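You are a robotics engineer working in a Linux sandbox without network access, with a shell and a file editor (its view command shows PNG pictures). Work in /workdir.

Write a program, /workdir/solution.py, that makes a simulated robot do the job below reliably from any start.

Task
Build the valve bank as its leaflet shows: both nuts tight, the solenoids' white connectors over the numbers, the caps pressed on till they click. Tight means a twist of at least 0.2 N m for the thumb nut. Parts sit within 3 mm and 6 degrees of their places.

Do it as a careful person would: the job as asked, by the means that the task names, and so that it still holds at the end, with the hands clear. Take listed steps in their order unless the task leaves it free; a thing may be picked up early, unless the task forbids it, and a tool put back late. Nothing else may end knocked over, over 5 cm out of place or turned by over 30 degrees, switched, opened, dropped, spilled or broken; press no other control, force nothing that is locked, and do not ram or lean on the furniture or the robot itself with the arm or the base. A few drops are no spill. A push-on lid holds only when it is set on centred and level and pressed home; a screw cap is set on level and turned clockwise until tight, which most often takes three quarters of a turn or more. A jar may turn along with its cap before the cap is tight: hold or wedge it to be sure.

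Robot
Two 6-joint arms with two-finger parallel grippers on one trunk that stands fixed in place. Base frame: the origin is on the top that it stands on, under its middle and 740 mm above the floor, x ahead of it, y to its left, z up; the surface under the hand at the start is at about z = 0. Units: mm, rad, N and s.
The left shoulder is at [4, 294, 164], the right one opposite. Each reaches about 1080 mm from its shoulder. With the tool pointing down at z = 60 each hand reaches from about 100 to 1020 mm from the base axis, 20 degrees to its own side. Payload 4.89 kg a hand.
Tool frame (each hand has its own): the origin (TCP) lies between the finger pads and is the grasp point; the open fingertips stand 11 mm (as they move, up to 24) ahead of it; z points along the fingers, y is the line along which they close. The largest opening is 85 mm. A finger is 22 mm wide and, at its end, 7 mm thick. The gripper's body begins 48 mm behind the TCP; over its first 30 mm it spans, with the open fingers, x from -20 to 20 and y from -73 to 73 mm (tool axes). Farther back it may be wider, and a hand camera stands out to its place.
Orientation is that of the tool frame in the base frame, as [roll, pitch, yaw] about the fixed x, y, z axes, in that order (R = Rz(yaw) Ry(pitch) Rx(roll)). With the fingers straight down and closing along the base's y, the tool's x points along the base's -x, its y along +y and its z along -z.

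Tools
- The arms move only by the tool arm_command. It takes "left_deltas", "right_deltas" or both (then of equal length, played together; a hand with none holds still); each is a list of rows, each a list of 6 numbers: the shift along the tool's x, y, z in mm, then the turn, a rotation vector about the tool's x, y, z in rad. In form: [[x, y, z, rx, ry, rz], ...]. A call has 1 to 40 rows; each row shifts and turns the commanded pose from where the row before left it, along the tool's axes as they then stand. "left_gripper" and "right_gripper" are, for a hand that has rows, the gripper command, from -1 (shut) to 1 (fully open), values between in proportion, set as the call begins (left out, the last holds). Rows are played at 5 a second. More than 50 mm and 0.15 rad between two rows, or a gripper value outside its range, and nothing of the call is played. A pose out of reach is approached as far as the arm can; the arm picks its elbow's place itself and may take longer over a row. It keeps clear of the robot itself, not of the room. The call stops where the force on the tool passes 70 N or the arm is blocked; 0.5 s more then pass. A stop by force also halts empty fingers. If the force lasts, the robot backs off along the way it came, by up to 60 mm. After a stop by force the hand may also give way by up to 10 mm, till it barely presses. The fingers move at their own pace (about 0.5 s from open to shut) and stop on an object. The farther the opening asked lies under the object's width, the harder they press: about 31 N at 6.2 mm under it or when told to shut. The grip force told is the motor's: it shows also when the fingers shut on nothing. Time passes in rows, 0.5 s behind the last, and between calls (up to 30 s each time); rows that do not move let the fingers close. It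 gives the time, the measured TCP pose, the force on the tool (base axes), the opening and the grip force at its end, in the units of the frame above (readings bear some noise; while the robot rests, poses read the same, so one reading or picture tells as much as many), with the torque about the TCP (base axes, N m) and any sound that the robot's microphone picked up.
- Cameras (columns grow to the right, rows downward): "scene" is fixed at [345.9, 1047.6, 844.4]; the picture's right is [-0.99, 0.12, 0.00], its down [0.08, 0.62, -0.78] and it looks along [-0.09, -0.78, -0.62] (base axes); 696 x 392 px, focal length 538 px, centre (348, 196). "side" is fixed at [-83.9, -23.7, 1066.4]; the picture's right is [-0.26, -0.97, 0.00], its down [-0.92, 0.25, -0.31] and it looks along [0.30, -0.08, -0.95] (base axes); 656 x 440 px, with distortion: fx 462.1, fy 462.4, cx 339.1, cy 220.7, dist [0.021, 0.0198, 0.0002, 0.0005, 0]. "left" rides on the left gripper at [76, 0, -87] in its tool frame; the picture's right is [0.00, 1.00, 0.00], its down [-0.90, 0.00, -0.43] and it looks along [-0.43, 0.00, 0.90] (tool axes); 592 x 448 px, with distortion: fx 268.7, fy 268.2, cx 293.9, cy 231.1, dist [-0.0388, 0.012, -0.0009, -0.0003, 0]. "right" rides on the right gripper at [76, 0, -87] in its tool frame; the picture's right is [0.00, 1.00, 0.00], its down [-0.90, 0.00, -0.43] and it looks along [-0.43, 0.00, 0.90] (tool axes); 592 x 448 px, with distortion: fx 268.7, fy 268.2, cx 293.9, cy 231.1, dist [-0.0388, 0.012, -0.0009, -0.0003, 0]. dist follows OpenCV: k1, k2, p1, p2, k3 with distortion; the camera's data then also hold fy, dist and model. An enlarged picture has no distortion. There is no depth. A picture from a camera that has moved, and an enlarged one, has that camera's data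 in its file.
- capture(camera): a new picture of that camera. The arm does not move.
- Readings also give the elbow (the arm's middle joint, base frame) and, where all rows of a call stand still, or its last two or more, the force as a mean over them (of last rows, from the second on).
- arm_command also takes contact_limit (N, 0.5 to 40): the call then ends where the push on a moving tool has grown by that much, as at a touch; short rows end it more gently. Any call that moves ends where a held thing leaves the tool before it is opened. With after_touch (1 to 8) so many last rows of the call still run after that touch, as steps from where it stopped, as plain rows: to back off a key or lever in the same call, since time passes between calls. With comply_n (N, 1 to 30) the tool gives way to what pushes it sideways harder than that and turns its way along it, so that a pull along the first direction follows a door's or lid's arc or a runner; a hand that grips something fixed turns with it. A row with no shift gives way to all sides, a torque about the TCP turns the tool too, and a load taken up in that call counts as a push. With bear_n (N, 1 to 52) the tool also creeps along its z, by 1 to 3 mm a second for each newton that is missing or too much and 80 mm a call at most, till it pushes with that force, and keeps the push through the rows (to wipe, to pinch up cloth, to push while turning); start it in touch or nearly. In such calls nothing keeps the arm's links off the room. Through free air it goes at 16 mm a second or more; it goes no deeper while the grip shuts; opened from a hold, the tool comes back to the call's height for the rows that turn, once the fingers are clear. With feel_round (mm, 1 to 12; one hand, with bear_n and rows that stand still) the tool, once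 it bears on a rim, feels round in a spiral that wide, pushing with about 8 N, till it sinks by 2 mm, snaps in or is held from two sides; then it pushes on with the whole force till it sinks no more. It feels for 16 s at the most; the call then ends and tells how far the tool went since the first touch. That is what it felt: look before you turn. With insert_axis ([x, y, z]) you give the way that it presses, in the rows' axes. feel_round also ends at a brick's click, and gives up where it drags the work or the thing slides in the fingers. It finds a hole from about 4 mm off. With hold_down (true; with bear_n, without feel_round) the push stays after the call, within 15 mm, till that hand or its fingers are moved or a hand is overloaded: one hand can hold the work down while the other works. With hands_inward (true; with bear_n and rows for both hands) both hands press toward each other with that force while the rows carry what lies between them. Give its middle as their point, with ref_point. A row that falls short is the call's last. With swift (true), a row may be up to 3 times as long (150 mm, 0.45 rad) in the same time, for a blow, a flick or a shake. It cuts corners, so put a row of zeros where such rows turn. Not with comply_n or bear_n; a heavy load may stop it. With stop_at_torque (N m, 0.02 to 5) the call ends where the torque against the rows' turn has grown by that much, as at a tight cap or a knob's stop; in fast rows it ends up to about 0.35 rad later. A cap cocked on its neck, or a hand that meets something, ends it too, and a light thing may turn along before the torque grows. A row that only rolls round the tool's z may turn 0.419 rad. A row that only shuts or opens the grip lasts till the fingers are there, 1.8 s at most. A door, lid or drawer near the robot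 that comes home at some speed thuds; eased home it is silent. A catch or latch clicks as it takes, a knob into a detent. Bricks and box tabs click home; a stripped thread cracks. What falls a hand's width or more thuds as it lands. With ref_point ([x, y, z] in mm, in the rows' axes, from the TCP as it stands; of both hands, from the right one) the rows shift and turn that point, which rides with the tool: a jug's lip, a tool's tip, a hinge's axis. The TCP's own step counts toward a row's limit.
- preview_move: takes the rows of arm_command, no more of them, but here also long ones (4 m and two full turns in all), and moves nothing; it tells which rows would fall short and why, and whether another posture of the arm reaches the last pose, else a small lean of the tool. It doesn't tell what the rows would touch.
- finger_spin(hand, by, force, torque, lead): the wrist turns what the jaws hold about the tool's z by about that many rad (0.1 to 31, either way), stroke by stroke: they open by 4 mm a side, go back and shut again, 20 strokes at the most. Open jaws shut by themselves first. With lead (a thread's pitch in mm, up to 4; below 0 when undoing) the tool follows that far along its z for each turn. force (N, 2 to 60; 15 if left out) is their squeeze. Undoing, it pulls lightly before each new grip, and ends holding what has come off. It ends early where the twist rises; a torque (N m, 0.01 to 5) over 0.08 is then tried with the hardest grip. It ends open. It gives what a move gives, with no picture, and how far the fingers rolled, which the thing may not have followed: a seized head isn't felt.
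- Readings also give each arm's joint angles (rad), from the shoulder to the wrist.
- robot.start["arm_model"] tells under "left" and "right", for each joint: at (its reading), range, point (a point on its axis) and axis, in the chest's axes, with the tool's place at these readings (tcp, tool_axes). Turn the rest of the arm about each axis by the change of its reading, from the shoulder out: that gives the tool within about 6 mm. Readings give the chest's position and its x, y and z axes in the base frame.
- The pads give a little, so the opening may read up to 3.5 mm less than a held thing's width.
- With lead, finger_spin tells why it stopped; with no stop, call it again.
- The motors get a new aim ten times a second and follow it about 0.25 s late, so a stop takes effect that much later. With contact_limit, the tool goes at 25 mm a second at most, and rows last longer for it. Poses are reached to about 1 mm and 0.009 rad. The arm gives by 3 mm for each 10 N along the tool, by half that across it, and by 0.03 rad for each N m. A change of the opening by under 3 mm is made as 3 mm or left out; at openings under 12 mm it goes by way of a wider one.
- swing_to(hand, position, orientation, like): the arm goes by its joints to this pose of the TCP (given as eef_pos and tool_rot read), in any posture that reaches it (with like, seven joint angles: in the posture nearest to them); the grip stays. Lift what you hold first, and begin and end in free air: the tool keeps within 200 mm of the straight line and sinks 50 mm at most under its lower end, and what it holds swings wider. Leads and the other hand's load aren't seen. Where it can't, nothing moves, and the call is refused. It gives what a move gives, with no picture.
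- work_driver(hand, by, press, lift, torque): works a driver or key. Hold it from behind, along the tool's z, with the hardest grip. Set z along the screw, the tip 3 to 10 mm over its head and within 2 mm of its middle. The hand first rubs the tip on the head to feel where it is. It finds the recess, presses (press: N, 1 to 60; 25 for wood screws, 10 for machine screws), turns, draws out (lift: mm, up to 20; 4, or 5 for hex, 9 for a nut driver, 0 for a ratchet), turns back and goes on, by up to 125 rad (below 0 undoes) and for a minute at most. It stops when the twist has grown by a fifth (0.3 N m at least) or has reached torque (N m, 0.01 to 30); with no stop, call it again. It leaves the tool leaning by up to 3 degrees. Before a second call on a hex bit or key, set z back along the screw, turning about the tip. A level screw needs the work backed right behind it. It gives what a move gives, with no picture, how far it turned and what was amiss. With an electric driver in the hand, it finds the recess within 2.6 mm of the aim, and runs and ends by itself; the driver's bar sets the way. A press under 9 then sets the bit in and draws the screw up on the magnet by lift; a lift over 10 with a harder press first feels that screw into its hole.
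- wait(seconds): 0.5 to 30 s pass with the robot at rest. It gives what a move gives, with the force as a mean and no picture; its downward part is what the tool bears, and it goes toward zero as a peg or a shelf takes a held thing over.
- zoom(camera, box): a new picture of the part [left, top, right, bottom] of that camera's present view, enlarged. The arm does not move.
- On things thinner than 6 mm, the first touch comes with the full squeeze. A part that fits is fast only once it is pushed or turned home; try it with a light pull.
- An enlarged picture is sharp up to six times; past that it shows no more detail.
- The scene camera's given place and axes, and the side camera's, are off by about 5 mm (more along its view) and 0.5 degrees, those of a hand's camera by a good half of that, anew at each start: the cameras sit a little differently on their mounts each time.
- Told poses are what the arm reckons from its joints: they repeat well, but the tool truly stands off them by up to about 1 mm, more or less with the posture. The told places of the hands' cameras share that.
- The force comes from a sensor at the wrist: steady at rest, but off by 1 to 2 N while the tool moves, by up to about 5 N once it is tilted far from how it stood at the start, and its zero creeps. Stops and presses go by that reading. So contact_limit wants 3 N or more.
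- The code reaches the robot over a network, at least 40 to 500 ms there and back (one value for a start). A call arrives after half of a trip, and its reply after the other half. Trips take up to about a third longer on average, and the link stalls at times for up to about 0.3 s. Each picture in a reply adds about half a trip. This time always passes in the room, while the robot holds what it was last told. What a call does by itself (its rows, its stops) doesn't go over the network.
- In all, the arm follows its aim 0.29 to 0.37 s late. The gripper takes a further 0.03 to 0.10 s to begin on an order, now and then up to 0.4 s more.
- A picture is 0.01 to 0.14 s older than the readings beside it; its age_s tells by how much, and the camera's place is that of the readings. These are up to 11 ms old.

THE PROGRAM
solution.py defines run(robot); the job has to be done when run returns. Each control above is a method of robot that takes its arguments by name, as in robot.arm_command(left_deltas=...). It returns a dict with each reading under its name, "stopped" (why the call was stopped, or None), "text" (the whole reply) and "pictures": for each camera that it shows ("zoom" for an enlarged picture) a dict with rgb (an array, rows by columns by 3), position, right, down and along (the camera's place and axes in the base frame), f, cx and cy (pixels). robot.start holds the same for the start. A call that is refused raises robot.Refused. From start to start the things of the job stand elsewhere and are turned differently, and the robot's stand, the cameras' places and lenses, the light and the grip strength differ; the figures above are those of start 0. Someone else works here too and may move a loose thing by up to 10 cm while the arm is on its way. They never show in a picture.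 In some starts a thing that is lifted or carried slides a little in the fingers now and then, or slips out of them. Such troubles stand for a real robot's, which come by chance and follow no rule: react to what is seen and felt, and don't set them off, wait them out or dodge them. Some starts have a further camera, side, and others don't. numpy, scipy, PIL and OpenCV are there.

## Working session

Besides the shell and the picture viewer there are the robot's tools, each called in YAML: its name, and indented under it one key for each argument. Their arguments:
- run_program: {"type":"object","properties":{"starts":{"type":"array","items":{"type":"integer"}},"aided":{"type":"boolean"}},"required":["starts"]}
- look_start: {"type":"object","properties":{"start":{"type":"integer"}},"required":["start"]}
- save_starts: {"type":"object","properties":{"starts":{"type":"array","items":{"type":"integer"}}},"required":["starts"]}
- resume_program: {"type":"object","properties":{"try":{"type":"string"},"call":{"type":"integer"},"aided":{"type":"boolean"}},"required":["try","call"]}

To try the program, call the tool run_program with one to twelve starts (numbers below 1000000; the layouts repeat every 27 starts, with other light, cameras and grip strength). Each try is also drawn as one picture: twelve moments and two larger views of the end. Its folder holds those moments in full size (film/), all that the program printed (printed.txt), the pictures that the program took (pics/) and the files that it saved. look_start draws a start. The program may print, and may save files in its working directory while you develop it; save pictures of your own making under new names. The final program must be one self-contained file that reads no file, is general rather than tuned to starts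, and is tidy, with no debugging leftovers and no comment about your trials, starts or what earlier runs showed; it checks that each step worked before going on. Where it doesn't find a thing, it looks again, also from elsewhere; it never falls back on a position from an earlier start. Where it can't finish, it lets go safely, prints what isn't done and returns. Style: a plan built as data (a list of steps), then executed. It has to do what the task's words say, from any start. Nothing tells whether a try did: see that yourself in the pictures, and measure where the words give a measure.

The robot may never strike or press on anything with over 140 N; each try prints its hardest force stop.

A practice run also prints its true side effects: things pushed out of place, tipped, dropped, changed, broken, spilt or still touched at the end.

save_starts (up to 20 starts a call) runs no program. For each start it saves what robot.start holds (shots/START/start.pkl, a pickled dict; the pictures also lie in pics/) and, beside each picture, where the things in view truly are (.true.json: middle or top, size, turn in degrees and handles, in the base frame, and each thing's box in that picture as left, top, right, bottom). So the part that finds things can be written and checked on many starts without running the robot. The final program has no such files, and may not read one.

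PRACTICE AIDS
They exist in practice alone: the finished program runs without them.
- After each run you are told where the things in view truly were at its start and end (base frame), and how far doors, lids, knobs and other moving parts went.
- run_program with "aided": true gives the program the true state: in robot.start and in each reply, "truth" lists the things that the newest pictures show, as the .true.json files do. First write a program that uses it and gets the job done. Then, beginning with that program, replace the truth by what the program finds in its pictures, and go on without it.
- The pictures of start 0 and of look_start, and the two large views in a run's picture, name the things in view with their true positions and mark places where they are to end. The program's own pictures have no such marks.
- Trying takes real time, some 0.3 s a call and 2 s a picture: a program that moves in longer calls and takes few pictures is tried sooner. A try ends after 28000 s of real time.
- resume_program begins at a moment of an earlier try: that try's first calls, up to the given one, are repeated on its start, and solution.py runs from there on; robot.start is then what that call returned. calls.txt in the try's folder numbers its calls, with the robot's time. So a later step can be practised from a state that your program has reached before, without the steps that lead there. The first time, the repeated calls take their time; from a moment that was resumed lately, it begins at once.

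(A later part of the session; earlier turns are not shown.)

```bash
cd /workdir; ls; wc -l src/*.py dev/*.py; cat solution.py | head -150
```

```text
dev
pics
runs
shots
solution.py
src
start0
tmp
   72 src/a_base.py
   96 src/b_shapes.py
  137 src/c_view.py
   90 src/d_kin.py
   30 dev/cam.py
   13 dev/env.py
   30 dev/kin0.py
   35 dev/lib0.py
   45 dev/lib1.py
   16 dev/mont.py
    8 dev/truth.py
  572 total
exec(open('/workdir/dev/lib1.py').read())
import pickle
def segdist(P,a,b):
    v=b-a; s=np.clip(((P-a[:,None])*v[:,None]).sum(-1)/(v*v).sum(-1)[:,None],0,1)
    return norm(P-a[:,None]-s[...,None]*v[:,None])
MAST=[(np.array([0,0,0.]),np.array([0,0,60.]),45),(np.array([0,0,106.]),np.array([-155,0,800.]),20)]
def balls(side,Q,w=85):
    T,L=forward(side,Q); G={}
    for nm,(a,b,r) in zip('post housing upper elbow fore w1 w2 w3'.split(),L):
        n=int(norm(b[0]-a[0])/25)+2; G[nm]=(a[:,None]+np.linspace(0,1,n)[None,:,None]*(b-a)[:,None],np.full(n,r))
    for nm,B in (('hand',HAND_BALLS[:-2]),('cam',HAND_BALLS[-2:]),('fing',finger_balls(w))):
        G[nm]=(np.einsum('nij,kj->nki',T[:,:3,:3],B[:,:3])+T[:,None,:3,3],B[:,3])
    return G,L
def gaps(side,Q,other,w=85):
    G,L=balls(side,Q,w); out={}
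    for nm,(P,r) in G.items():
        if nm in('post','housing'): continue
        for k,(a,b,R) in zip(('foot','pole'),MAST): out[nm,k]=(segdist(P,a[None],b[None])-r-R).min(1)
        for k,(a,b,R) in zip('post housing upper elbow fore w1 w2 w3'.split(),forward(-side,other)[1]): out[nm,'o'+k]=(segdist(P,a,b)-r-R).min(1)
        if nm not in('upper','elbow','fore'):
            for k,(a,b,R) in zip(('post','housing','upper'),L): out[nm,k]=(segdist(P,a,b)-r-R).min(1)
        if nm in('hand','cam','fing'):
            a,b,R=L[4]; out[nm,'fore']=(segdist(P,a,b)-r-R).min(1)
    return out
def gmin(*a): return np.min(list(gaps(*a).values()),0)
def Q(a): return np.delete(a.last[a.h+'_joint angles'],2)
def jgo(a,q1,w=None):
    s=SIDES[a.h]; q0=solve_joints(s,a.cmd)
    for n in range(1,200):
        T=forward(s,np.linspace(q0,q1,n+1))[0]; T[0]=a.cmd; rows=np.array([untwist(inverse(x)@y) for x,y in zip(T,T[1:])])
        if norm(rows[:,:3]).max()<49 and norm(rows[:,3:]).max()<.148: break
    for i in range(0,n,40): a.send(rows[i:i+40],w)
    a.rep('jgo',T[-1]); print(Q(a),q1)
def run(robot):
    l=A(robot,'left'); r=A(robot,'right')
    jgo(l,[.4,-.1,.4,.3,PI/2,0]); jgo(l,[1.75,-.1,.4,.3,PI/2,0]); other=Q(l)
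    q0=solve_joints(-1,hand_pose([380,-150,330],0.3)); jgo(r,q0,45)
    robot.capture(camera='scene'); robot.capture(camera='side')
    rng=np.random.default_rng(1); out=[]; t=time.time(); tt=[]
    while len(out)<330:
        k=len(out)%6
        if k<3: an=rng.uniform(-1,1.9); d=rng.uniform(100,260); xy=np.array([60,-420])+d*np.array([np.cos(an),np.sin(an)])
        elif k<4: xy=np.array([rng.uniform(-20,140),rng.uniform(-130,130)])
        else: an=rng.uniform(-2,.5); d=rng.uniform(80,200); xy=np.array([60,420])+d*np.array([np.cos(an),np.sin(an)])
        T=hand_pose([*xy,rng.uniform(25,130)],rng.uniform(-PI,PI),rng.uniform(-.8,.8)*(rng.random()<.8))
        qb=solve_joints(-1,T); qa=solve_joints(-1,shift(*(np.r_[rng.uniform(40,200),rng.uniform(-100,100),rng.uniform(30,200)]))@T)
        if qa is None or qb is None: continue
        if gmin(-1,qb,other,45)[0]>(-15 if k==3 else 8) or gmin(-1,np.linspace(q0,qa,20),other,45).min()<55: continue
        S=np.linspace(qa,qb,100); g=gmin(-1,S,other,45); i0=np.argmax(g<55); i1=np.argmax(g<=max(g[-1],-20 if k==3 else 0))
        path=np.vstack([np.linspace(q0,qa,9),np.linspace(qa,S[i0],4)[1:-1],np.linspace(S[i0],S[i1],28)])
        T=forward(-1,path)[0]; T[0]=r.cmd; rows=[untwist(inverse(x)@y).tolist() for x,y in zip(T,T[1:])]
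        t1=time.time(); res=robot.preview_move(right_deltas=rows); out.append((path,res['text'],time.time()-t1))
    pickle.dump((out,other),open('prev.pkl','wb')); print(time.time()-t)
```

```bash
cd /workdir; cat src/a_base.py src/b_shapes.py src/c_view.py src/d_kin.py
```

```text
"""Builds the valve bank of the leaflet with a two-armed robot.

The program surveys the bench with the hand cameras, reads the solenoids' order off
the leaflet, writes the job down as a list of steps and carries them out. Poses are
4x4 matrices in the base frame; units are mm, rad and N.
"""
import itertools
from collections import namedtuple
from dataclasses import dataclass, field

import cv2
import numpy as np
from scipy.spatial.transform import Rotation

PI = np.pi
UP = np.array([0.0, 0.0, 1.0])


class Trouble(Exception):
    """A move or a check went wrong; the step may be tried again."""


# ---------------------------------------------------------------- poses

def shift(x=0.0, y=0.0, z=0.0):
    pose = np.eye(4)
    pose[:3, 3] = x, y, z
    return pose


def turn(x=0.0, y=0.0, z=0.0):
    pose = np.eye(4)
    pose[:3, :3] = cv2.Rodrigues(np.array([x, y, z], float))[0]
    return pose


def twist(step):
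    """The pose of a shift followed by a rotation vector."""
    return shift(*step[:3]) @ turn(*step[3:])


def untwist(pose):
    return np.r_[pose[:3, 3], Rotation.from_matrix(pose[:3, :3]).as_rotvec()]


def inverse(pose):
    back = np.eye(4)
    back[:3, :3] = pose[:3, :3].T
    back[:3, 3] = -pose[:3, :3].T @ pose[:3, 3]
    return back


def apply(pose, points):
    return np.asarray(points, float) @ pose[:3, :3].T + pose[:3, 3]


def heading(pose):
    return np.arctan2(pose[1, 0], pose[0, 0])


def wrap(angle):
    return (angle + PI) % (2 * PI) - PI


def norm(vectors):
    return np.linalg.norm(vectors, axis=-1)


def hand_pose(position, yaw=0.0, lean=0.0):
    """Fingers down, the camera looking toward `yaw`; `lean` raises them that way."""
    return shift(*position) @ turn(z=yaw) @ turn(y=PI - lean)


# ---------------------------------------------------------------- shapes

Box = namedtuple('Box', 'low high colour')
Rod = namedtuple('Rod', 'radius bottom top colour x y', defaults=(0.0, 0.0))
Hole = namedtuple('Hole', 'radius z x y', defaults=(0.0, 0.0))


def box(length, width, bottom, top, colour, x=0.0, y=0.0):
    return Box(np.array([x - length / 2, y - width / 2, bottom]),
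               np.array([x + length / 2, y + width / 2, top]), colour)


def ring(radius, z, x, y, count):
    """Points on a level circle, and its tangents there."""
    angle = np.arange(count) * 2 * PI / count
    c, s = np.cos(angle), np.sin(angle)
    return np.c_[x + radius * c, y + radius * s, np.full(count, z)], np.c_[-s, c, 0 * c]


def line(start, end, spacing):
    """Points on a straight edge, its corners left out, and its direction there."""
    start, end = np.asarray(start, float), np.asarray(end, float)
    length = norm(end - start)
    count = max(2, int(length / spacing))
    share = (np.arange(count)[:, None] + 1) / (count + 1)
    return start + share * (end - start), np.tile((end - start) / length, (count, 1))


def hull_points(solid):
    if isinstance(solid, Box):
        return np.array(list(itertools.product(*zip(solid.low, solid.high))))
    return np.vstack([ring(solid.radius, z, solid.x, solid.y, 16)[0]
                      for z in (solid.bottom, solid.top)])


def blocks(solid, points, eye):
    """Which of the points the solid hides from the eye."""
    skin = 0.25
    way = eye - points
    way = np.where(np.abs(way) < 1e-9, 1e-9, way)
    if isinstance(solid, Box):
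        a, b = (solid.low + skin - points) / way, (solid.high - skin - points) / way
        enter, leave = np.minimum(a, b).max(1), np.maximum(a, b).min(1)
    else:
        a = (solid.bottom + skin - points[:, 2]) / way[:, 2]
        b = (solid.top - skin - points[:, 2]) / way[:, 2]
        out, flat = points[:, :2] - [solid.x, solid.y], way[:, :2]
        square = (flat ** 2).sum(1)
        middle = -(out * flat).sum(1) / square
        spread = middle ** 2 - ((out ** 2).sum(1) - (solid.radius - skin) ** 2) / square
        half = np.where(spread > 0, np.sqrt(np.abs(spread)), -1.0)
        enter = np.maximum(np.minimum(a, b), middle - half)
        leave = np.minimum(np.maximum(a, b), middle + half)
    return (enter < leave) & (leave > 0) & (enter < 1)


class Shape:
    """Boxes and upright rods, with the mouths of their holes, in a frame of their own."""

    def __init__(self, solids, holes=(), spacing=2.0):
        self.solids, self.holes, self.spacing = list(solids), list(holes), spacing
        self.hulls = [hull_points(solid) for solid in self.solids]
        self.corners = np.vstack(self.hulls)
        self.middle = (self.corners.min(0) + self.corners.max(0)) / 2
        self.radius = norm(self.corners - self.middle).max()
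        pieces = [self._circle(hole.radius, hole.z, hole) for hole in self.holes]
        for solid, corners in zip(self.solids, self.hulls):
            if isinstance(solid, Rod):
                pieces += [self._circle(solid.radius, z, solid) for z in (solid.bottom, solid.top)]
            else:
                pieces += [line(a, b, spacing) for a, b in itertools.combinations(corners, 2)
                           if (a != b).sum() == 1]
        self.creases = pieces

    def _circle(self, radius, z, where):
        return ring(radius, z, where.x, where.y, int(max(24, 2 * PI * radius / self.spacing)))

    def hides(self, points, eye):
        return np.any([blocks(solid, points, eye) for solid in self.solids], axis=0)

    def edges(self, eye):
        """The creases and outlines that are seen from the eye: points and tangents."""
        pieces = list(self.creases)
        for rod in self.solids:
            if isinstance(rod, Rod):
                out = eye[:2] - [rod.x, rod.y]
                if norm(out) > rod.radius * 1.5:
                    for sign in (-1, 1):
                        angle = np.arctan2(out[1], out[0]) + sign * np.arccos(rod.radius / norm(out))
                        x, y = rod.x + rod.radius * np.cos(angle), rod.y + rod.radius * np.sin(angle)
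                        pieces.append(line([x, y, rod.bottom], [x, y, rod.top], self.spacing))
        points, tangents = (np.vstack(part) for part in zip(*pieces))
        seen = ~self.hides(points, eye)
        return points[seen], tangents[seen]


# ---------------------------------------------------------------- pictures

class View:
    """A picture with its camera. `mount` is the camera's true pose in its told one."""

    def __init__(self, picture, mount=None):
        self.rgb = np.ascontiguousarray(picture['rgb'][..., :3])
        self.told = shift(*picture['position'])
        axes = np.array([picture['right'], picture['down'], picture['along']], float).T
        self.told[:3, :3] = Rotation.from_matrix(axes).as_matrix()
        self.pose = self.told if mount is None else self.told @ mount
        self.focal = np.array([picture['f'], picture.get('fy', picture['f'])], float)
        self.centre = np.array([picture['cx'], picture['cy']], float) - 0.5
        self.lens = np.array(picture.get('dist', np.zeros(5)), float)
        self.size = np.array(self.rgb.shape[1::-1])
        self.smooth = cv2.GaussianBlur(self.rgb.astype(np.float32), (0, 0), 0.8)
        self.screens = []

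    @property
    def eye(self):
        return self.pose[:3, 3]

    def pixels(self, points):
        """Where points of the camera's frame show; far outside if they are not ahead."""
        ahead = points[..., 2] > 5
        depth = np.where(ahead, points[..., 2], 1.0)
        x, y = points[..., 0] / depth, points[..., 1] / depth
        k1, k2, p1, p2, k3 = self.lens
        r2 = x * x + y * y
        gain = 1 + r2 * (k1 + r2 * (k2 + r2 * k3))
        bent = np.stack([x * gain + 2 * p1 * x * y + p2 * (r2 + 2 * x * x),
                         y * gain + p1 * (r2 + 2 * y * y) + 2 * p2 * x * y], -1)
        return np.where((ahead & (r2 < 4))[..., None], bent * self.focal + self.centre, -1e4)

    def project(self, points):
        return self.pixels(apply(inverse(self.pose), points))

    def inside(self, pixels, border=2):
        return ((pixels >= border) & (pixels < self.size - 1 - border)).all(-1)

    def screened(self, points):
        """Which points lie behind the things that are known to stand in the way."""
        hidden = np.zeros(len(points), bool)
        for shape, pose in self.screens:
            back = inverse(pose)
            hidden |= shape.hides(apply(back, points), apply(back, self.eye))
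        return hidden

    def on_level(self, pixel, z):
        """Where the ray through a pixel meets the level plane at height z."""
        flat = (np.asarray(pixel, float) - self.centre) / self.focal
        flat = cv2.undistortPoints(flat.reshape(1, 1, 2), np.eye(3), self.lens).ravel()
        ray = self.pose[:3, :3] @ np.r_[flat, 1.0]
        return self.eye + ray * (z - self.eye[2]) / min(ray[2], -1e-6)

    def scale(self, point):
        """Pixels to the mm at a point."""
        return self.focal[0] / max(apply(inverse(self.pose), point)[2], 5.0)

    def sample(self, pixels, image=None):
        pixels = pixels.astype(np.float32)
        return cv2.remap(self.smooth if image is None else image, pixels[..., 0], pixels[..., 1],
                         cv2.INTER_LINEAR, borderMode=cv2.BORDER_REPLICATE)


def outline(view, shape, placed):
    """The visible edges of a shape at `placed` (camera frame): points, pixels, normals."""
    points, tangents = shape.edges(inverse(placed)[:3, 3])
    pixels = view.pixels(apply(placed, points))
    along = view.pixels(apply(placed, points + 0.1 * tangents)) - pixels
    keep = view.inside(pixels) & ~view.screened(apply(view.pose @ placed, points))
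    normals = along[:, ::-1] * [1, -1] / (norm(along)[:, None] + 1e-9)
    return points[keep], pixels[keep], normals[keep]


def nearest_edges(view, pixels, normals, reach):
    """How far along its normal each pixel has an edge of the picture, and how strong."""
    count = int(np.ceil(reach)) + 2
    steps = np.arange(-count, count + 1.0)
    across = pixels[:, None] + steps[None, :, None] * normals[:, None]
    along = normals[:, None, ::-1] * [1.5, -1.5]
    profile = np.sqrt(sum(view.sample(across + k * along) for k in (-1, 0, 1)) / 3 + 8)
    slope = norm(profile[:, 2:] - profile[:, :-2])
    before, here, after = slope[:, :-2], slope[:, 1:-1], slope[:, 2:]
    steps = steps[2:-2]
    merit = np.where((here >= before) & (here > after), np.sqrt(here), 0)
    merit = merit * np.exp(-(steps / reach) ** 2)
    best = np.arange(len(pixels)), merit.argmax(1)
    bend = np.minimum(before[best] - 2 * here[best] + after[best], -1e-6)
    fine = np.clip(0.5 * (before[best] - after[best]) / bend, -0.5, 0.5)
    return steps[best[1]] + fine, np.where(merit[best] > 0, here[best], 0)


Fit = namedtuple('Fit', 'values support count')
EDGE_CONTRAST = 0.3


def fit_edges(views, shape, place, spreads, reaches):
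    """Fits a shape's edges to pictures.

    `place(values, view)` gives the shape's pose in a view's camera frame. The values begin
    at zero and are expected within `spreads`. Edges are sought within each of `reaches`
    (mm) in turn. The support is the share of the visible edges that the pictures show.
    """
    spreads = np.asarray(spreads, float)
    values, support, count = np.zeros(len(spreads)), 0.0, 0
    for reach in reaches:
        slopes, gaps, strengths, tolerances = [], [], [], []
        for view in views:
            placed = place(values, view)
            points, pixels, normals = outline(view, shape, placed)
            if len(points) < 8:
                continue
            scale = view.focal[0] / apply(placed, points)[:, 2].mean()
            span = max(reach * scale, 2.0)
            gap, strength = nearest_edges(view, pixels, normals, span)
            nudged = [view.pixels(apply(place(values + nudge, view), points))
                      for nudge in np.diag(spreads * 1e-3)]
            slopes.append(np.stack([((n - pixels) * normals).sum(1) * 1e3 for n in nudged], 1))
            gaps.append(gap)
            strengths.append(strength)
            tolerances.append(np.full(len(gap), span / 4))
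        if not gaps:
            return Fit(values, 0.0, 0)
        slope, gap, strength, tolerance = map(np.concatenate, (slopes, gaps, strengths, tolerances))
        trust = np.clip(strength / EDGE_CONTRAST - 0.7, 0, 2) / tolerance ** 2 / 8
        step = np.zeros(len(spreads))
        for _ in range(6):
            weight = trust / (1 + ((gap - slope @ step) / tolerance) ** 2)
            step = np.linalg.solve(slope.T * weight @ slope + np.eye(len(step)),
                                   slope.T @ (weight * gap) - values / spreads)
        values = values + step * spreads
        close = np.abs(gap - slope @ step) < 2 * tolerance
        support, count = np.mean(close & (strength > EDGE_CONTRAST)), len(gap)
    return Fit(values, support, count)


# ---------------------------------------------------------------- the robot's build

SIDES = {'left': 1, 'right': -1}
SHOULDER_HEIGHT, SHOULDER_OFFSET, ELBOW_OFFSET, WRIST_OFFSET = 164.0, 138.0, 131.0, 127.0
UPPER_ARM, FOREARM, WRIST_LINK, HAND_LENGTH = 425.0, 392.0, 100.0, 242.0
JOINT_LOW = np.array([-2.9, -1.6, 0.15, -1.1, 0.3, -3.0])
JOINT_HIGH = np.array([2.9, 1.9, 2.82, 4.7, 2.84, 3.0])
FULL_OPENING = 85.0


def arm_foot(side):
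    return np.array([60.0, 420.0 * side, 0.0])


def tip_ahead(opening):
    """How far the fingertips stand ahead of the TCP: they swing on links."""
    link = 57.15
    return 24.3 - link + np.sqrt(link ** 2 - (opening / 2 - 6) ** 2)


def forward(side, joints):
    """For rows of joint angles: the tool's poses, and the links as (start, end, radius)."""
    q = np.atleast_2d(joints).T[..., None]
    out = np.hstack([np.cos(q[0]), -side * np.sin(q[0]), 0 * q[0]])
    inner = side * np.cross(out, UP)
    foot = arm_foot(side) + 0 * out
    shoulder = foot + SHOULDER_HEIGHT * UP + SHOULDER_OFFSET * inner
    upper = np.sin(q[1]) * out + np.cos(q[1]) * UP
    elbow = shoulder + UPPER_ARM * upper - ELBOW_OFFSET * inner
    wrist = elbow + FOREARM * (np.sin(q[1] + q[2]) * out + np.cos(q[1] + q[2]) * UP)
    pitch = q[1] + q[2] - q[3]
    link = np.cos(pitch) * out - np.sin(pitch) * UP
    knee = wrist + WRIST_OFFSET * inner
    centre = knee + WRIST_LINK * link
    z = np.cos(q[4]) * inner - np.sin(q[4]) * (np.sin(pitch) * out + np.cos(pitch) * UP)
    x = side * np.sin(q[5]) * np.cross(z, link) - np.cos(q[5]) * link
    poses = np.tile(np.eye(4), (len(out), 1, 1))
    poses[:, :3] = np.stack([x, np.cross(z, x), z, centre + HAND_LENGTH * z], -1)
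    links = [(foot, foot + 183 * UP, 60), (shoulder - 100 * inner, shoulder + 20 * inner, 60),
             (shoulder, shoulder + 400 * upper, 50), (elbow + 20 * inner, elbow + 140 * inner, 55),
             (elbow, wrist, 38), (wrist - 20 * inner, knee, 40),
             (knee - 10 * link, centre + 10 * link, 40), (centre - 20 * z, centre + 105 * z, 40)]
    return poses, links


def solve_joints(side, pose):
    """The joint angles for a tool pose, elbow up; None where there are none."""
    z = pose[:3, 2]
    centre = pose[:3, 3] - HAND_LENGTH * z - arm_foot(side)
    offset = SHOULDER_OFFSET - ELBOW_OFFSET + WRIST_OFFSET
    distance = norm(centre[:2])
    if distance < offset + 20:
        return None
    bearing = np.arctan2(centre[1], centre[0]) + side * np.arcsin(offset / distance)
    out = np.array([np.cos(bearing), np.sin(bearing), 0.0])
    inner = side * np.array([out[1], -out[0], 0.0])
    pitch = np.arctan2(-z @ out, -z[2])
    reach = centre @ out - WRIST_LINK * np.cos(pitch)
    rise = centre[2] - SHOULDER_HEIGHT + WRIST_LINK * np.sin(pitch)
    cosine = (reach ** 2 + rise ** 2 - UPPER_ARM ** 2 - FOREARM ** 2) / (2 * UPPER_ARM * FOREARM)
    if abs(cosine) > 1:
        return None
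    elbow = np.arccos(cosine)
    lift = np.arctan2(reach, rise) - np.arctan2(FOREARM * np.sin(elbow), UPPER_ARM + FOREARM * cosine)
    link = np.cos(pitch) * out - np.sin(pitch) * UP
    roll = np.arctan2(side * pose[:3, 0] @ np.cross(z, link), -pose[:3, 0] @ link)
    joints = np.array([wrap(-side * bearing), lift, elbow, lift + elbow - pitch,
                       np.arccos(np.clip(inner @ z, -1, 1)), roll])
    return joints if ((JOINT_LOW < joints) & (joints < JOINT_HIGH)).all() else None


def finger_balls(opening):
    """Balls (x, y, z, radius) that cover the fingers and their links, in the tool's frame."""
    tip, half = tip_ahead(opening), opening / 2
    knuckle = np.array([0, half + 19, tip - 51, 13])
    crank = np.array([0, 51 + opening / 10, -62 - opening / 4, 13])
    one = [[x, half + 4, tip - 4, 4.5] for x in (-7, 0, 7)]
    one += [[x, half + 6, tip - back, 6.5] for x in (-5, 5) for back in (12, 22, 32)]
    one += [[x, half + 6, tip - 45, 10] for x in (-5, 5)]
    one += [knuckle + share * (crank - knuckle) for share in (0, 1 / 3, 2 / 3, 1)]
    return np.vstack([one, np.array(one) * [1, -1, 1, 1]])


HAND_BALLS = np.array(
    [[0, y, z, 21] for y in (-17, 17) for z in (-68, -88)]
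    + [[*point, 14] for point in ring(25, -112, 0, 0, 8)[0]]
    + [[-44, y, z, 14] for y in (-6, 6) for z in (-93, -109)]
    + [[81, 0, -98, 20], [55, 0, -114, 9]], float)
```

```bash
cd /workdir; cat dev/lib1.py dev/env.py dev/truth.py dev/mk.sh; cat tmp/cal.py tmp/cal2.py; ls runs tmp; cat shots/0/pics/*side.true.json | head -80
```

```text
import time
exec(open('/workdir/dev/env.py').read())
def tip(w): return 24.3-57.15+np.sqrt(57.15**2-(w/2-6)**2)
class A:
    def __init__(s,robot,h):
        s.r=robot; s.h=h; s.last=robot.start; s.cmd=s.pose
    @property
    def pose(s):
        T=shift(*s.last[s.h+'_eef_pos']); T[:3,:3]=Rotation.from_euler('xyz',s.last[s.h+'_tool_rot']).as_matrix(); return T
    def rep(s,tag,goal=None):
        L=s.last; h=s.h
        extra={k:v for k,v in L.items() if not k.startswith(('left','right','chest','text','pictures','truth','stopped')) and k!='t'}
        e='' if goal is None else 'err '+str((s.pose[:3,3]-goal[:3,3]).round(1))+str(untwist(inverse(goal)@s.pose)[3:].round(3))
        print(tag,L[h+'_eef_pos'],e,'F',L[h+'_wrist_force'],'T',L[h+'_ft_torque'],'w',L[h+'_width'],L[h+'_grip_force'],(L['stopped'] or '')[:90],extra or '','t',L['t'])
    def send(s,rows,w=None,**kw):
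        a={s.h+'_deltas':[[float(x) for x in r] for r in rows]}
        if w is not None: a[s.h+'_gripper']=float(np.clip(w/42.5-1,-1,1))
        s.last=s.r.arm_command(**a,**kw)
        for r in rows: s.cmd=s.cmd@twist(r)
        if s.last['stopped']: s.cmd=s.pose
        elif 'bear_n' in kw: s.cmd=s.pose@shift(z=0.3*max(0,s.last[s.h+'_wrist_force'][2]))
        elif norm(s.last[s.h+'_wrist_force'])<5 and norm(s.cmd[:3,3]-s.pose[:3,3])>1.8: s.cmd=s.pose
    def rows(s,goal,step=45,ang=.14):
        d=untwist(inverse(s.cmd)@goal); n=max(1,int(np.ceil(max(norm(d[:3])/step,norm(d[3:])/ang))))
        P=[s.cmd@twist(d*i/n) for i in range(n+1)]
        return [untwist(inverse(a)@b) for a,b in zip(P,P[1:])]
    def go(s,goal,w=None,step=45,tag=None,**kw):
        s.send(s.rows(goal,step),w,**kw)
        if tag: s.rep(tag,goal)
    def settle(s,goal,tol=.45,n=3):
        for i in range(n):
            e=untwist(inverse(s.pose)@goal)
            if norm(e[:2])<tol and abs(e[5])<.005: break
            s.send([e*.6]); s.rep('   settle',goal)
    def grip(s,w): s.send([[0]*6],w); s.rep('  grip')
    def zoom(s,target,half):
        p,R=s.pose[:3,3],s.pose[:3,:3]
        cam=p+R@np.array([76,0,-87.]); M=np.array([[0,1,0],[-0.903,0,-0.43],[-0.43,0,0.903]])@R.T
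        q=M@(np.array(target,float)-cam); u=268.7*q[0]/q[2]+293.9; v=268.2*q[1]/q[2]+231.1
        w=268.7*half/q[2]; hh=w*448/592
        return s.r.zoom(camera=s.h,box=[int(max(0,u-w)),int(max(0,v-hh)),int(min(592,u+w)),int(min(448,v+hh))])
    def pick(s,xy,ztip,width,yaw,up=150):
        z=ztip+tip(width); G=hand_pose([*xy,z],yaw)
        s.go(shift(z=up)@G,width+16); s.go(shift(z=3)@G); s.settle(shift(z=3)@G); s.go(G,tag='at grasp'); s.grip(0); off=inverse(s.pose)@shift(*xy,0)
        s.go(shift(z=up)@G); return z
import sys,glob,json,os
sys.path.insert(0,'/workdir/dev')
from cam import load,rect
from mont import mont
from truth import truth
for f in sorted(glob.glob('/workdir/src/*.py')):
    exec(compile(open(f).read(),f,'exec'))
def draw(view,items,k=2,img=None):
    im=cv2.resize(view.rgb,None,fx=k,fy=k,interpolation=cv2.INTER_CUBIC) if img is None else img
    for shape,pose in items:
        _,px,n=outline(view,shape,inverse(view.pose)@pose)
        for p in px: cv2.circle(im,tuple(np.round(((p+.5)*k-.5)*8).astype(int)),6,(255,0,255),-1,cv2.LINE_AA,3)
    return im
import json,glob
def truth(i):
    out=[];seen=set()
    for f in sorted(glob.glob(f'/workdir/shots/{i}/pics/*.true.json')):
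        for t in json.load(open(f))['things']:
            k=(t['name'],tuple(t['centre']))
            if k not in seen: seen.add(k); out.append(t)
    return out
#!/bin/bash
cat "$@" > /workdir/solution.py
exec(open('/workdir/dev/env.py').read())
P='runs/007_start0/pics/'
V=[View(load(P+f'{n:03d}_zoom.png')) for n in (4,6,9,11,15,18,20,23)]
def man(d):
    return Shape([box(d[0],d[1],d[4],d[2],'steel'),box(d[5],d[6],0,d[4],'black')],[Hole(d[7],d[2],x) for x in(-d[3],0,d[3])],4)
d=np.array([236,56,43,52,6,288,88,11.4])
M0=shift(203,-52.5,0)@turn(z=-PI/2)
def place(v,view): return inverse(view.told@twist(v[4:]))@M0@twist([v[0],v[1],v[2],0,0,v[3]])
f=fit_edges(V,man(d),place,[10,10,3,.1,3,3,3,.01,.01,.01],[8,6,4,3,2,1.5,1,1,.7,.7])
print(f)
# refine dims with fixed correspondences
from scipy.optimize import least_squares
def dims_fit(V,mk,d,place,v,free,vs,reaches=(2,1.5,1,.7,.7),ds=5):
    d=np.array(d,float)+np.random.default_rng(0).uniform(0.001,0.01,len(d)); v=np.array(v,float); d0=d.copy()
    for reach in reaches:
        obs=[]
        sh=mk(d)
        for view in V:
            pl=place(v,view); eye=inverse(pl)[:3,3]
            hides=Shape.hides; Shape.hides=lambda s,p,e:np.zeros(len(p),bool)
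            pts,tg=sh.edges(eye); J=[]
            for i in free:
                dd=d.copy(); dd[i]+=1e-5; p2=mk(dd).edges(eye)[0]
                if len(p2)!=len(pts): dd[i]-=2e-5; J.append((pts-mk(dd).edges(eye)[0])/1e-5)
                else: J.append((p2-pts)/1e-5)
            Shape.hides=hides
            px=view.pixels(apply(pl,pts)); al=view.pixels(apply(pl,pts+.1*tg))-px; n=al[:,::-1]*[1,-1]/(norm(al)[:,None]+1e-9)
            k=view.inside(px)&~sh.hides(pts,eye)
            if k.sum()<5: continue
            sc=view.focal[0]/apply(pl,pts)[:,2].mean()
            g,s=nearest_edges(view,px[k],n[k],max(2,reach*sc)); ok=s>0.3
            obs.append((view,pts[k][ok],np.array(J)[:,k][:,ok],(px[k]+g[:,None]*n[k])[ok],n[k][ok],sc))
        def res(x):
            vv=x[:len(v)]; dd=x[len(v):]
            return np.concatenate([((w.pixels(apply(place(vv,w),p+np.tensordot(dd,J,1)))-t)*n).sum(1)/sc for w,p,J,t,n,sc in obs]+[vv/np.array(vs)*.2,(d[free]+dd-d0[free])/ds*.2])
        r=least_squares(res,np.r_[v,np.zeros(len(free))],loss='cauchy',f_scale=reach/4,x_scale=np.r_[vs,np.ones(len(free))])
        v=r.x[:len(v)]; d[free]+=r.x[len(v):]
    print('dims',d.round(2),'v',v.round(4),'mad',np.median(np.abs(r.fun)).round(3))
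    return d,v
if __name__=='__main__':
    d,v=dims_fit(V,man,d,place,f.values,list(range(8)),[10,10,3,.1,3,3,3,.01,.01,.01],reaches=(4,3,2,1.5,1,.7,.7))
    M=M0@twist([v[0],v[1],v[2],0,0,v[3]]); print(M.round(3)); np.save('tmp/mount0.npy',twist(v[4:])); np.save('tmp/M0.npy',M)
    for w in V: w.pose=w.told@twist(v[4:])
    mont([draw(w,[(man(d),M)],1) for w in V[::2]],'tmp/a.png',2)
__name__='x'
exec(open('/workdir/tmp/cal.py').read())
V+= [View(load(f'runs/004_start0/pics/{n}.png')) for n in ('004_zoom','003_left','007_left','009_left')]+[View(load(P+'046_left.png')),View(load(P+'024_zoom.png')),View(load(P+'025_zoom.png')),View(load('runs/005_start0/pics/024_left.png')),View(load('runs/005_start0/pics/023_zoom.png'))]
def man(d):
    return Shape([box(d[0],d[1],d[4],d[2],'steel'),box(d[5],d[6],0,d[4],'black')],[Hole(d[7],d[2]-d[8],x) for x in(-d[3],0,d[3])],4)
vs=[10,10,3,.1,3,3,3,.01,.01,.01]
v0=[-.9,1.3,0,.0026,0,.5,0,-.001,.002,-.0026]
d,v=dims_fit(V,man,[236,56,44,52,5,290,90,10.4,1],place,v0,list(range(9)),vs,reaches=(3,2,1.5,1,.7,.7))
M=M0@twist([v[0],v[1],v[2],0,0,v[3]]); mount=twist(v[4:]); print(M[:3,3])
np.save('tmp/mount0.npy',mount); np.save('tmp/M0.npy',M)
W=lambda n,P=P:View(load(P+f'{n:03d}_zoom.png'),mount)
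def flat(T0): return lambda v,view: inverse(view.pose)@T0@twist([v[0],v[1],v[2],0,0,v[3]])
ims=[]
def go(views,mk,d,T0,free=None,reaches=(4,3,2,1.5,1,.7,.5),zs=.5):
    f=fit_edges(views,mk(np.array(d,float)),flat(T0),[5,5,zs,.1],[6,4,3,2])
    d,v=dims_fit(views,mk,d,flat(T0),f.values,free or list(range(len(d))),[5,5,zs,.1],reaches)
    T=T0@twist([v[0],v[1],v[2],0,0,v[3]]); print('  at',T[:3,3].round(2),np.degrees(heading(T)).round(1))
    ims.extend(draw(w,[(mk(d),T)],1) for w in views[:2])
print('solenoid')
go([W(27),W(34),W(31),W(4),W(9),W(18)],lambda d:Shape([box(d[0],d[1],0,d[2],'k',0,d[8]),Box(np.array([-d[3]/2,-d[4],d[5]]),np.array([d[3]/2,-d[1]/2+d[8],d[6]]),'w')],[Hole(d[7],d[2])]),[30,34,32,22,29,6,26,6.8,0],shift(332,-62.5,0)@turn(z=np.radians(-104)))
print('cap')
go([W(28),W(34),W(4),W(9),W(18)],lambda d:Shape([Rod(d[0],0,d[1],'y')]),[9.5,15],shift(322,-118,0))
print('nut')
go([W(37),W(4),W(6),W(15),W(18),W(11)],lambda d:Shape([Rod(d[0],d[2],d[1],'y')],[Hole(d[3],d[1])]),[12.3,18,6,4.2],shift(228,-246,0))
print('cart')
go([W(23,'runs/005_start0/pics/'),W(35),W(47),W(15),W(18)],lambda d:Shape([Rod(d[0],0,d[1],'y'),Rod(d[2],d[1],d[3],'y'),Rod(d[4],d[3],d[5],'y'),Rod(d[6],d[5],d[7],'y')]),[10,21,14,25,6,67,4,76],shift(312,61,0),reaches=(2,1.5,1,.7,.5))
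print('bar')
go([W(41),W(43),View(load('runs/004_start0/pics/003_left.png'),mount),View(load('runs/004_start0/pics/007_left.png'),mount)],lambda d:Shape([box(d[0],d[1],0,d[2],'b')],[Hole(d[3],d[2],x) for x in (-d[4],0,d[4])]+[Hole(d[5],d[2],x) for x in (-d[6],d[6])]),[232,36,8,7,52,4.8,100],shift(200,259,14)@turn(z=np.radians(-91)))
for sx in (1,-1):
    print('stud')
    go([W(24 if sx<0 else 25),W(4),W(6),W(15),W(18),W(23)],lambda d:Shape([Rod(d[0],d[1],d[2],'y')]),[4,48,67],M@shift(100*sx,0,0),free=[0,2],reaches=(2,1.5,1,.7,.5),zs=0.01)
mont(ims[:12],'tmp/a.png',4,440)
runs:
003_start0
004_start0
005_start0
006_start0
007_start0
008_start0
009_start0

tmp:
M0.npy
a.png
an.py
b.png
cal.py
cal2.py
e.py
mount0.npy
prevexp.py
{"time_s": 0.0, "things": [{"name": "valve cartridge", "centre": [312.0, 61.0, 39.0], "size": [28.0, 28.0, 77.0], "yaw": -15.0, "tilt": 0, "foot_top_z": [0.0, 77.0], "box": [256, 203, 268, 218]}, {"name": "valve cartridge", "centre": [350.0, 248.0, 39.0], "size": [28.0, 28.0, 77.0], "yaw": -160.0, "tilt": 0, "foot_top_z": [0.0, 77.0], "box": [174, 208, 189, 223]}, {"name": "valve cartridge", "centre": [339.0, 133.0, 39.0], "size": [28.0, 28.0, 77.0], "yaw": 61.0, "tilt": 0, "foot_top_z": [0.0, 77.0], "box": [224, 199, 237, 216]}, {"name": "clamp bar", "centre": [200.0, 259.0, 18.0], "size": [232.0, 36.0, 8.0], "yaw": -91.0, "tilt": 0, "foot_top_z": [14.0, 22.0], "box": [137, 259, 240, 298]}, {"name": "red solenoid", "centre": [163.0, -322.0, 16.0], "size": [30.0, 46.0, 32.0], "yaw": -3.0, "tilt": 0, "foot_top_z": [0.0, 32.0]}, {"name": "black solenoid", "centre": [326.0, -61.0, 16.0], "size": [30.0, 46.0, 32.0], "yaw": -104.0, "tilt": 0, "foot_top_z": [0.0, 32.0], "box": [304, 184, 317, 205]}, {"name": "green solenoid", "centre": [361.0, -431.0, 16.0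], "size": [30.0, 46.0, 32.0], "yaw": -128.0, "tilt": 0, "foot_top_z": [0.0, 32.0], "box": [442, 135, 459, 158]}, {"name": "thumb nut", "centre": [47.0, -130.0, 9.0], "size": [25.0, 25.0, 18.0], "yaw": -53.0, "tilt": 0, "foot_top_z": [0.0, 18.0], "box": [364, 293, 375, 305]}, {"name": "thumb nut", "centre": [228.0, -246.0, 9.0], "size": [25.0, 25.0, 18.0], "yaw": -14.0, "tilt": 0, "foot_top_z": [0.0, 18.0], "box": [389, 208, 400, 220]}, {"name": "solenoid cap", "centre": [137.0, -264.0, 8.0], "size": [19.0, 19.0, 16.0], "yaw": 153.0, "tilt": 0, "foot_top_z": [0.0, 16.0]}, {"name": "solenoid cap", "centre": [322.0, -118.0, 8.0], "size": [19.0, 19.0, 16.0], "yaw": -91.0, "tilt": 0, "foot_top_z": [0.0, 16.0], "box": [330, 188, 337, 198]}, {"name": "solenoid cap", "centre": [13.0, -76.0, 8.0], "size": [19.0, 19.0, 16.0], "yaw": -72.0, "tilt": 0, "foot_top_z": [0.0, 16.0], "box": [347, 315, 355, 325]}, {"name": "valve bank leaflet", "centre": [485.0, -53.0, 133.0], "size": [420.0, 193.0, 265.0], "yaw": -92.0, "tilt": 0, "foot_top_z": [0.0, 265.0], "box": [174, 39, 382, 193]}, {"name": "stock carton", "centre": [549.0, -370.0, 50.0], "size": [170.0, 260.0, 100.0], "yaw": -89.0, "tilt": 0, "foot_top_z": [0.0, 100.0], "box": [360, 21, 460, 143]}, {"name": "stock carton", "centre": [549.0, -550.0, 65.0], "size": [170.0, 260.0, 130.0], "yaw": -90.0, "tilt": 0, "foot_top_z": [0.0, 130.0], "box": [427, 5, 535, 127]}, {"name": "stock carton", "centre": [549.0, 264.0, 45.0], "size": [170.0, 260.0, 90.0], "yaw": -91.0, "tilt": 0, "foot_top_z": [0.0, 90.0], "box": [111, 80, 207, 203]}]}
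```

run_program:
  starts: [0]

```text
start 0: the program ran to its end; ended at 103 s after 335 calls; force stops 0; side effects: none; picture: runs/010_start0/film.png
truly, at the start (base frame, mm): valve cartridge middle [312.0, 61.0, 39.0], turned -15.0 degrees; valve cartridge middle [350.0, 248.0, 39.0], turned -160.0 degrees; valve cartridge middle [339.0, 133.0, 39.0], turned 61.0 degrees; clamp bar middle [200.0, 259.0, 18.0], turned -91.0 degrees; red solenoid middle [163.0, -322.0, 16.0], turned -3.0 degrees; black solenoid middle [326.0, -61.0, 16.0], turned -104.0 degrees; green solenoid middle [361.0, -431.0, 16.0], turned -128.0 degrees; thumb nut middle [47.0, -130.0, 9.0], turned -53.0 degrees; thumb nut middle [228.0, -246.0, 9.0], turned -14.0 degrees; solenoid cap middle [137.0, -264.0, 8.0], turned 153.0 degrees; solenoid cap middle [322.0, -118.0, 8.0], turned -91.0 degrees; solenoid cap middle [13.0, -76.0, 8.0], turned -72.0 degrees; valve bank leaflet middle [485.0, -53.0, 133.0], turned -92.0 degrees; stock carton middle [549.0, -370.0, 50.0], turned -89.0 degrees; stock carton middle [549.0, -550.0, 65.0], turned -90.0 degrees; stock carton middle [549.0, 264.0, 45.0], turned -91.0 degrees
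truly, at the end (base frame, mm): valve cartridge middle [312.0, 61.0, 39.0], turned -15.0 degrees; valve cartridge middle [350.0, 248.0, 39.0], turned -160.0 degrees; valve cartridge middle [339.0, 133.0, 39.0], turned 61.0 degrees; clamp bar middle [200.0, 259.0, 18.0], turned -91.0 degrees; red solenoid middle [163.0, -322.0, 16.0], turned -3.0 degrees; black solenoid middle [326.0, -61.0, 16.0], turned -104.0 degrees; green solenoid middle [361.0, -431.0, 16.0], turned -128.0 degrees; thumb nut middle [47.0, -130.0, 9.0], turned -53.0 degrees; thumb nut middle [228.0, -246.0, 9.0], turned -14.0 degrees; solenoid cap middle [137.0, -264.0, 8.0], turned 153.0 degrees; solenoid cap middle [322.0, -118.0, 8.0], turned -91.0 degrees; solenoid cap middle [13.0, -76.0, 8.0], turned -72.0 degrees; valve bank leaflet middle [485.0, -53.0, 133.0], turned -92.0 degrees; stock carton middle [549.0, -370.0, 50.0], turned -89.0 degrees
jgo [167.7, 229.7, 719.5] err [0.2 0.7 0.1][-0.002 -0.003  0.002] F [0.4, -0.4, -0.3] T [0.05, 0.04, 0.0] w 85.2 0.1   t 3.5
[ 0.398 -0.105  0.405  0.305  1.573 -0.003] [0.4, -0.1, 0.4, 0.3, 1.5707963267948966, 0]
jgo [-102.3, 273.5, 718.9] err [ 0.5  0.3 -0.5][-0.007  0.    -0.002] F [0.4, 0.1, -0.4] T [0.01, 0.04, -0.01] w 85.2 0.0   t 6.3
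[ 1.758 -0.103  0.407  0.305  1.578  0.01 ] [1.75, -0.1, 0.4, 0.3, 1.5707963267948966, 0]
jgo [379.0, -149.8, 330.1] err [-1.   0.2  0.1][ 0.002 -0.    -0.002] F [-0.2, 0.1, -0.5] T [0.0, -0.03, 0.0] w 45.2 0.0   t 8.3
[ 0.377 -0.229  1.813  1.587  1.573  0.075] [ 0.37507525 -0.22612245  1.81268679  1.58656434  1.57079633  0.07507525]
289.28205251693726
```

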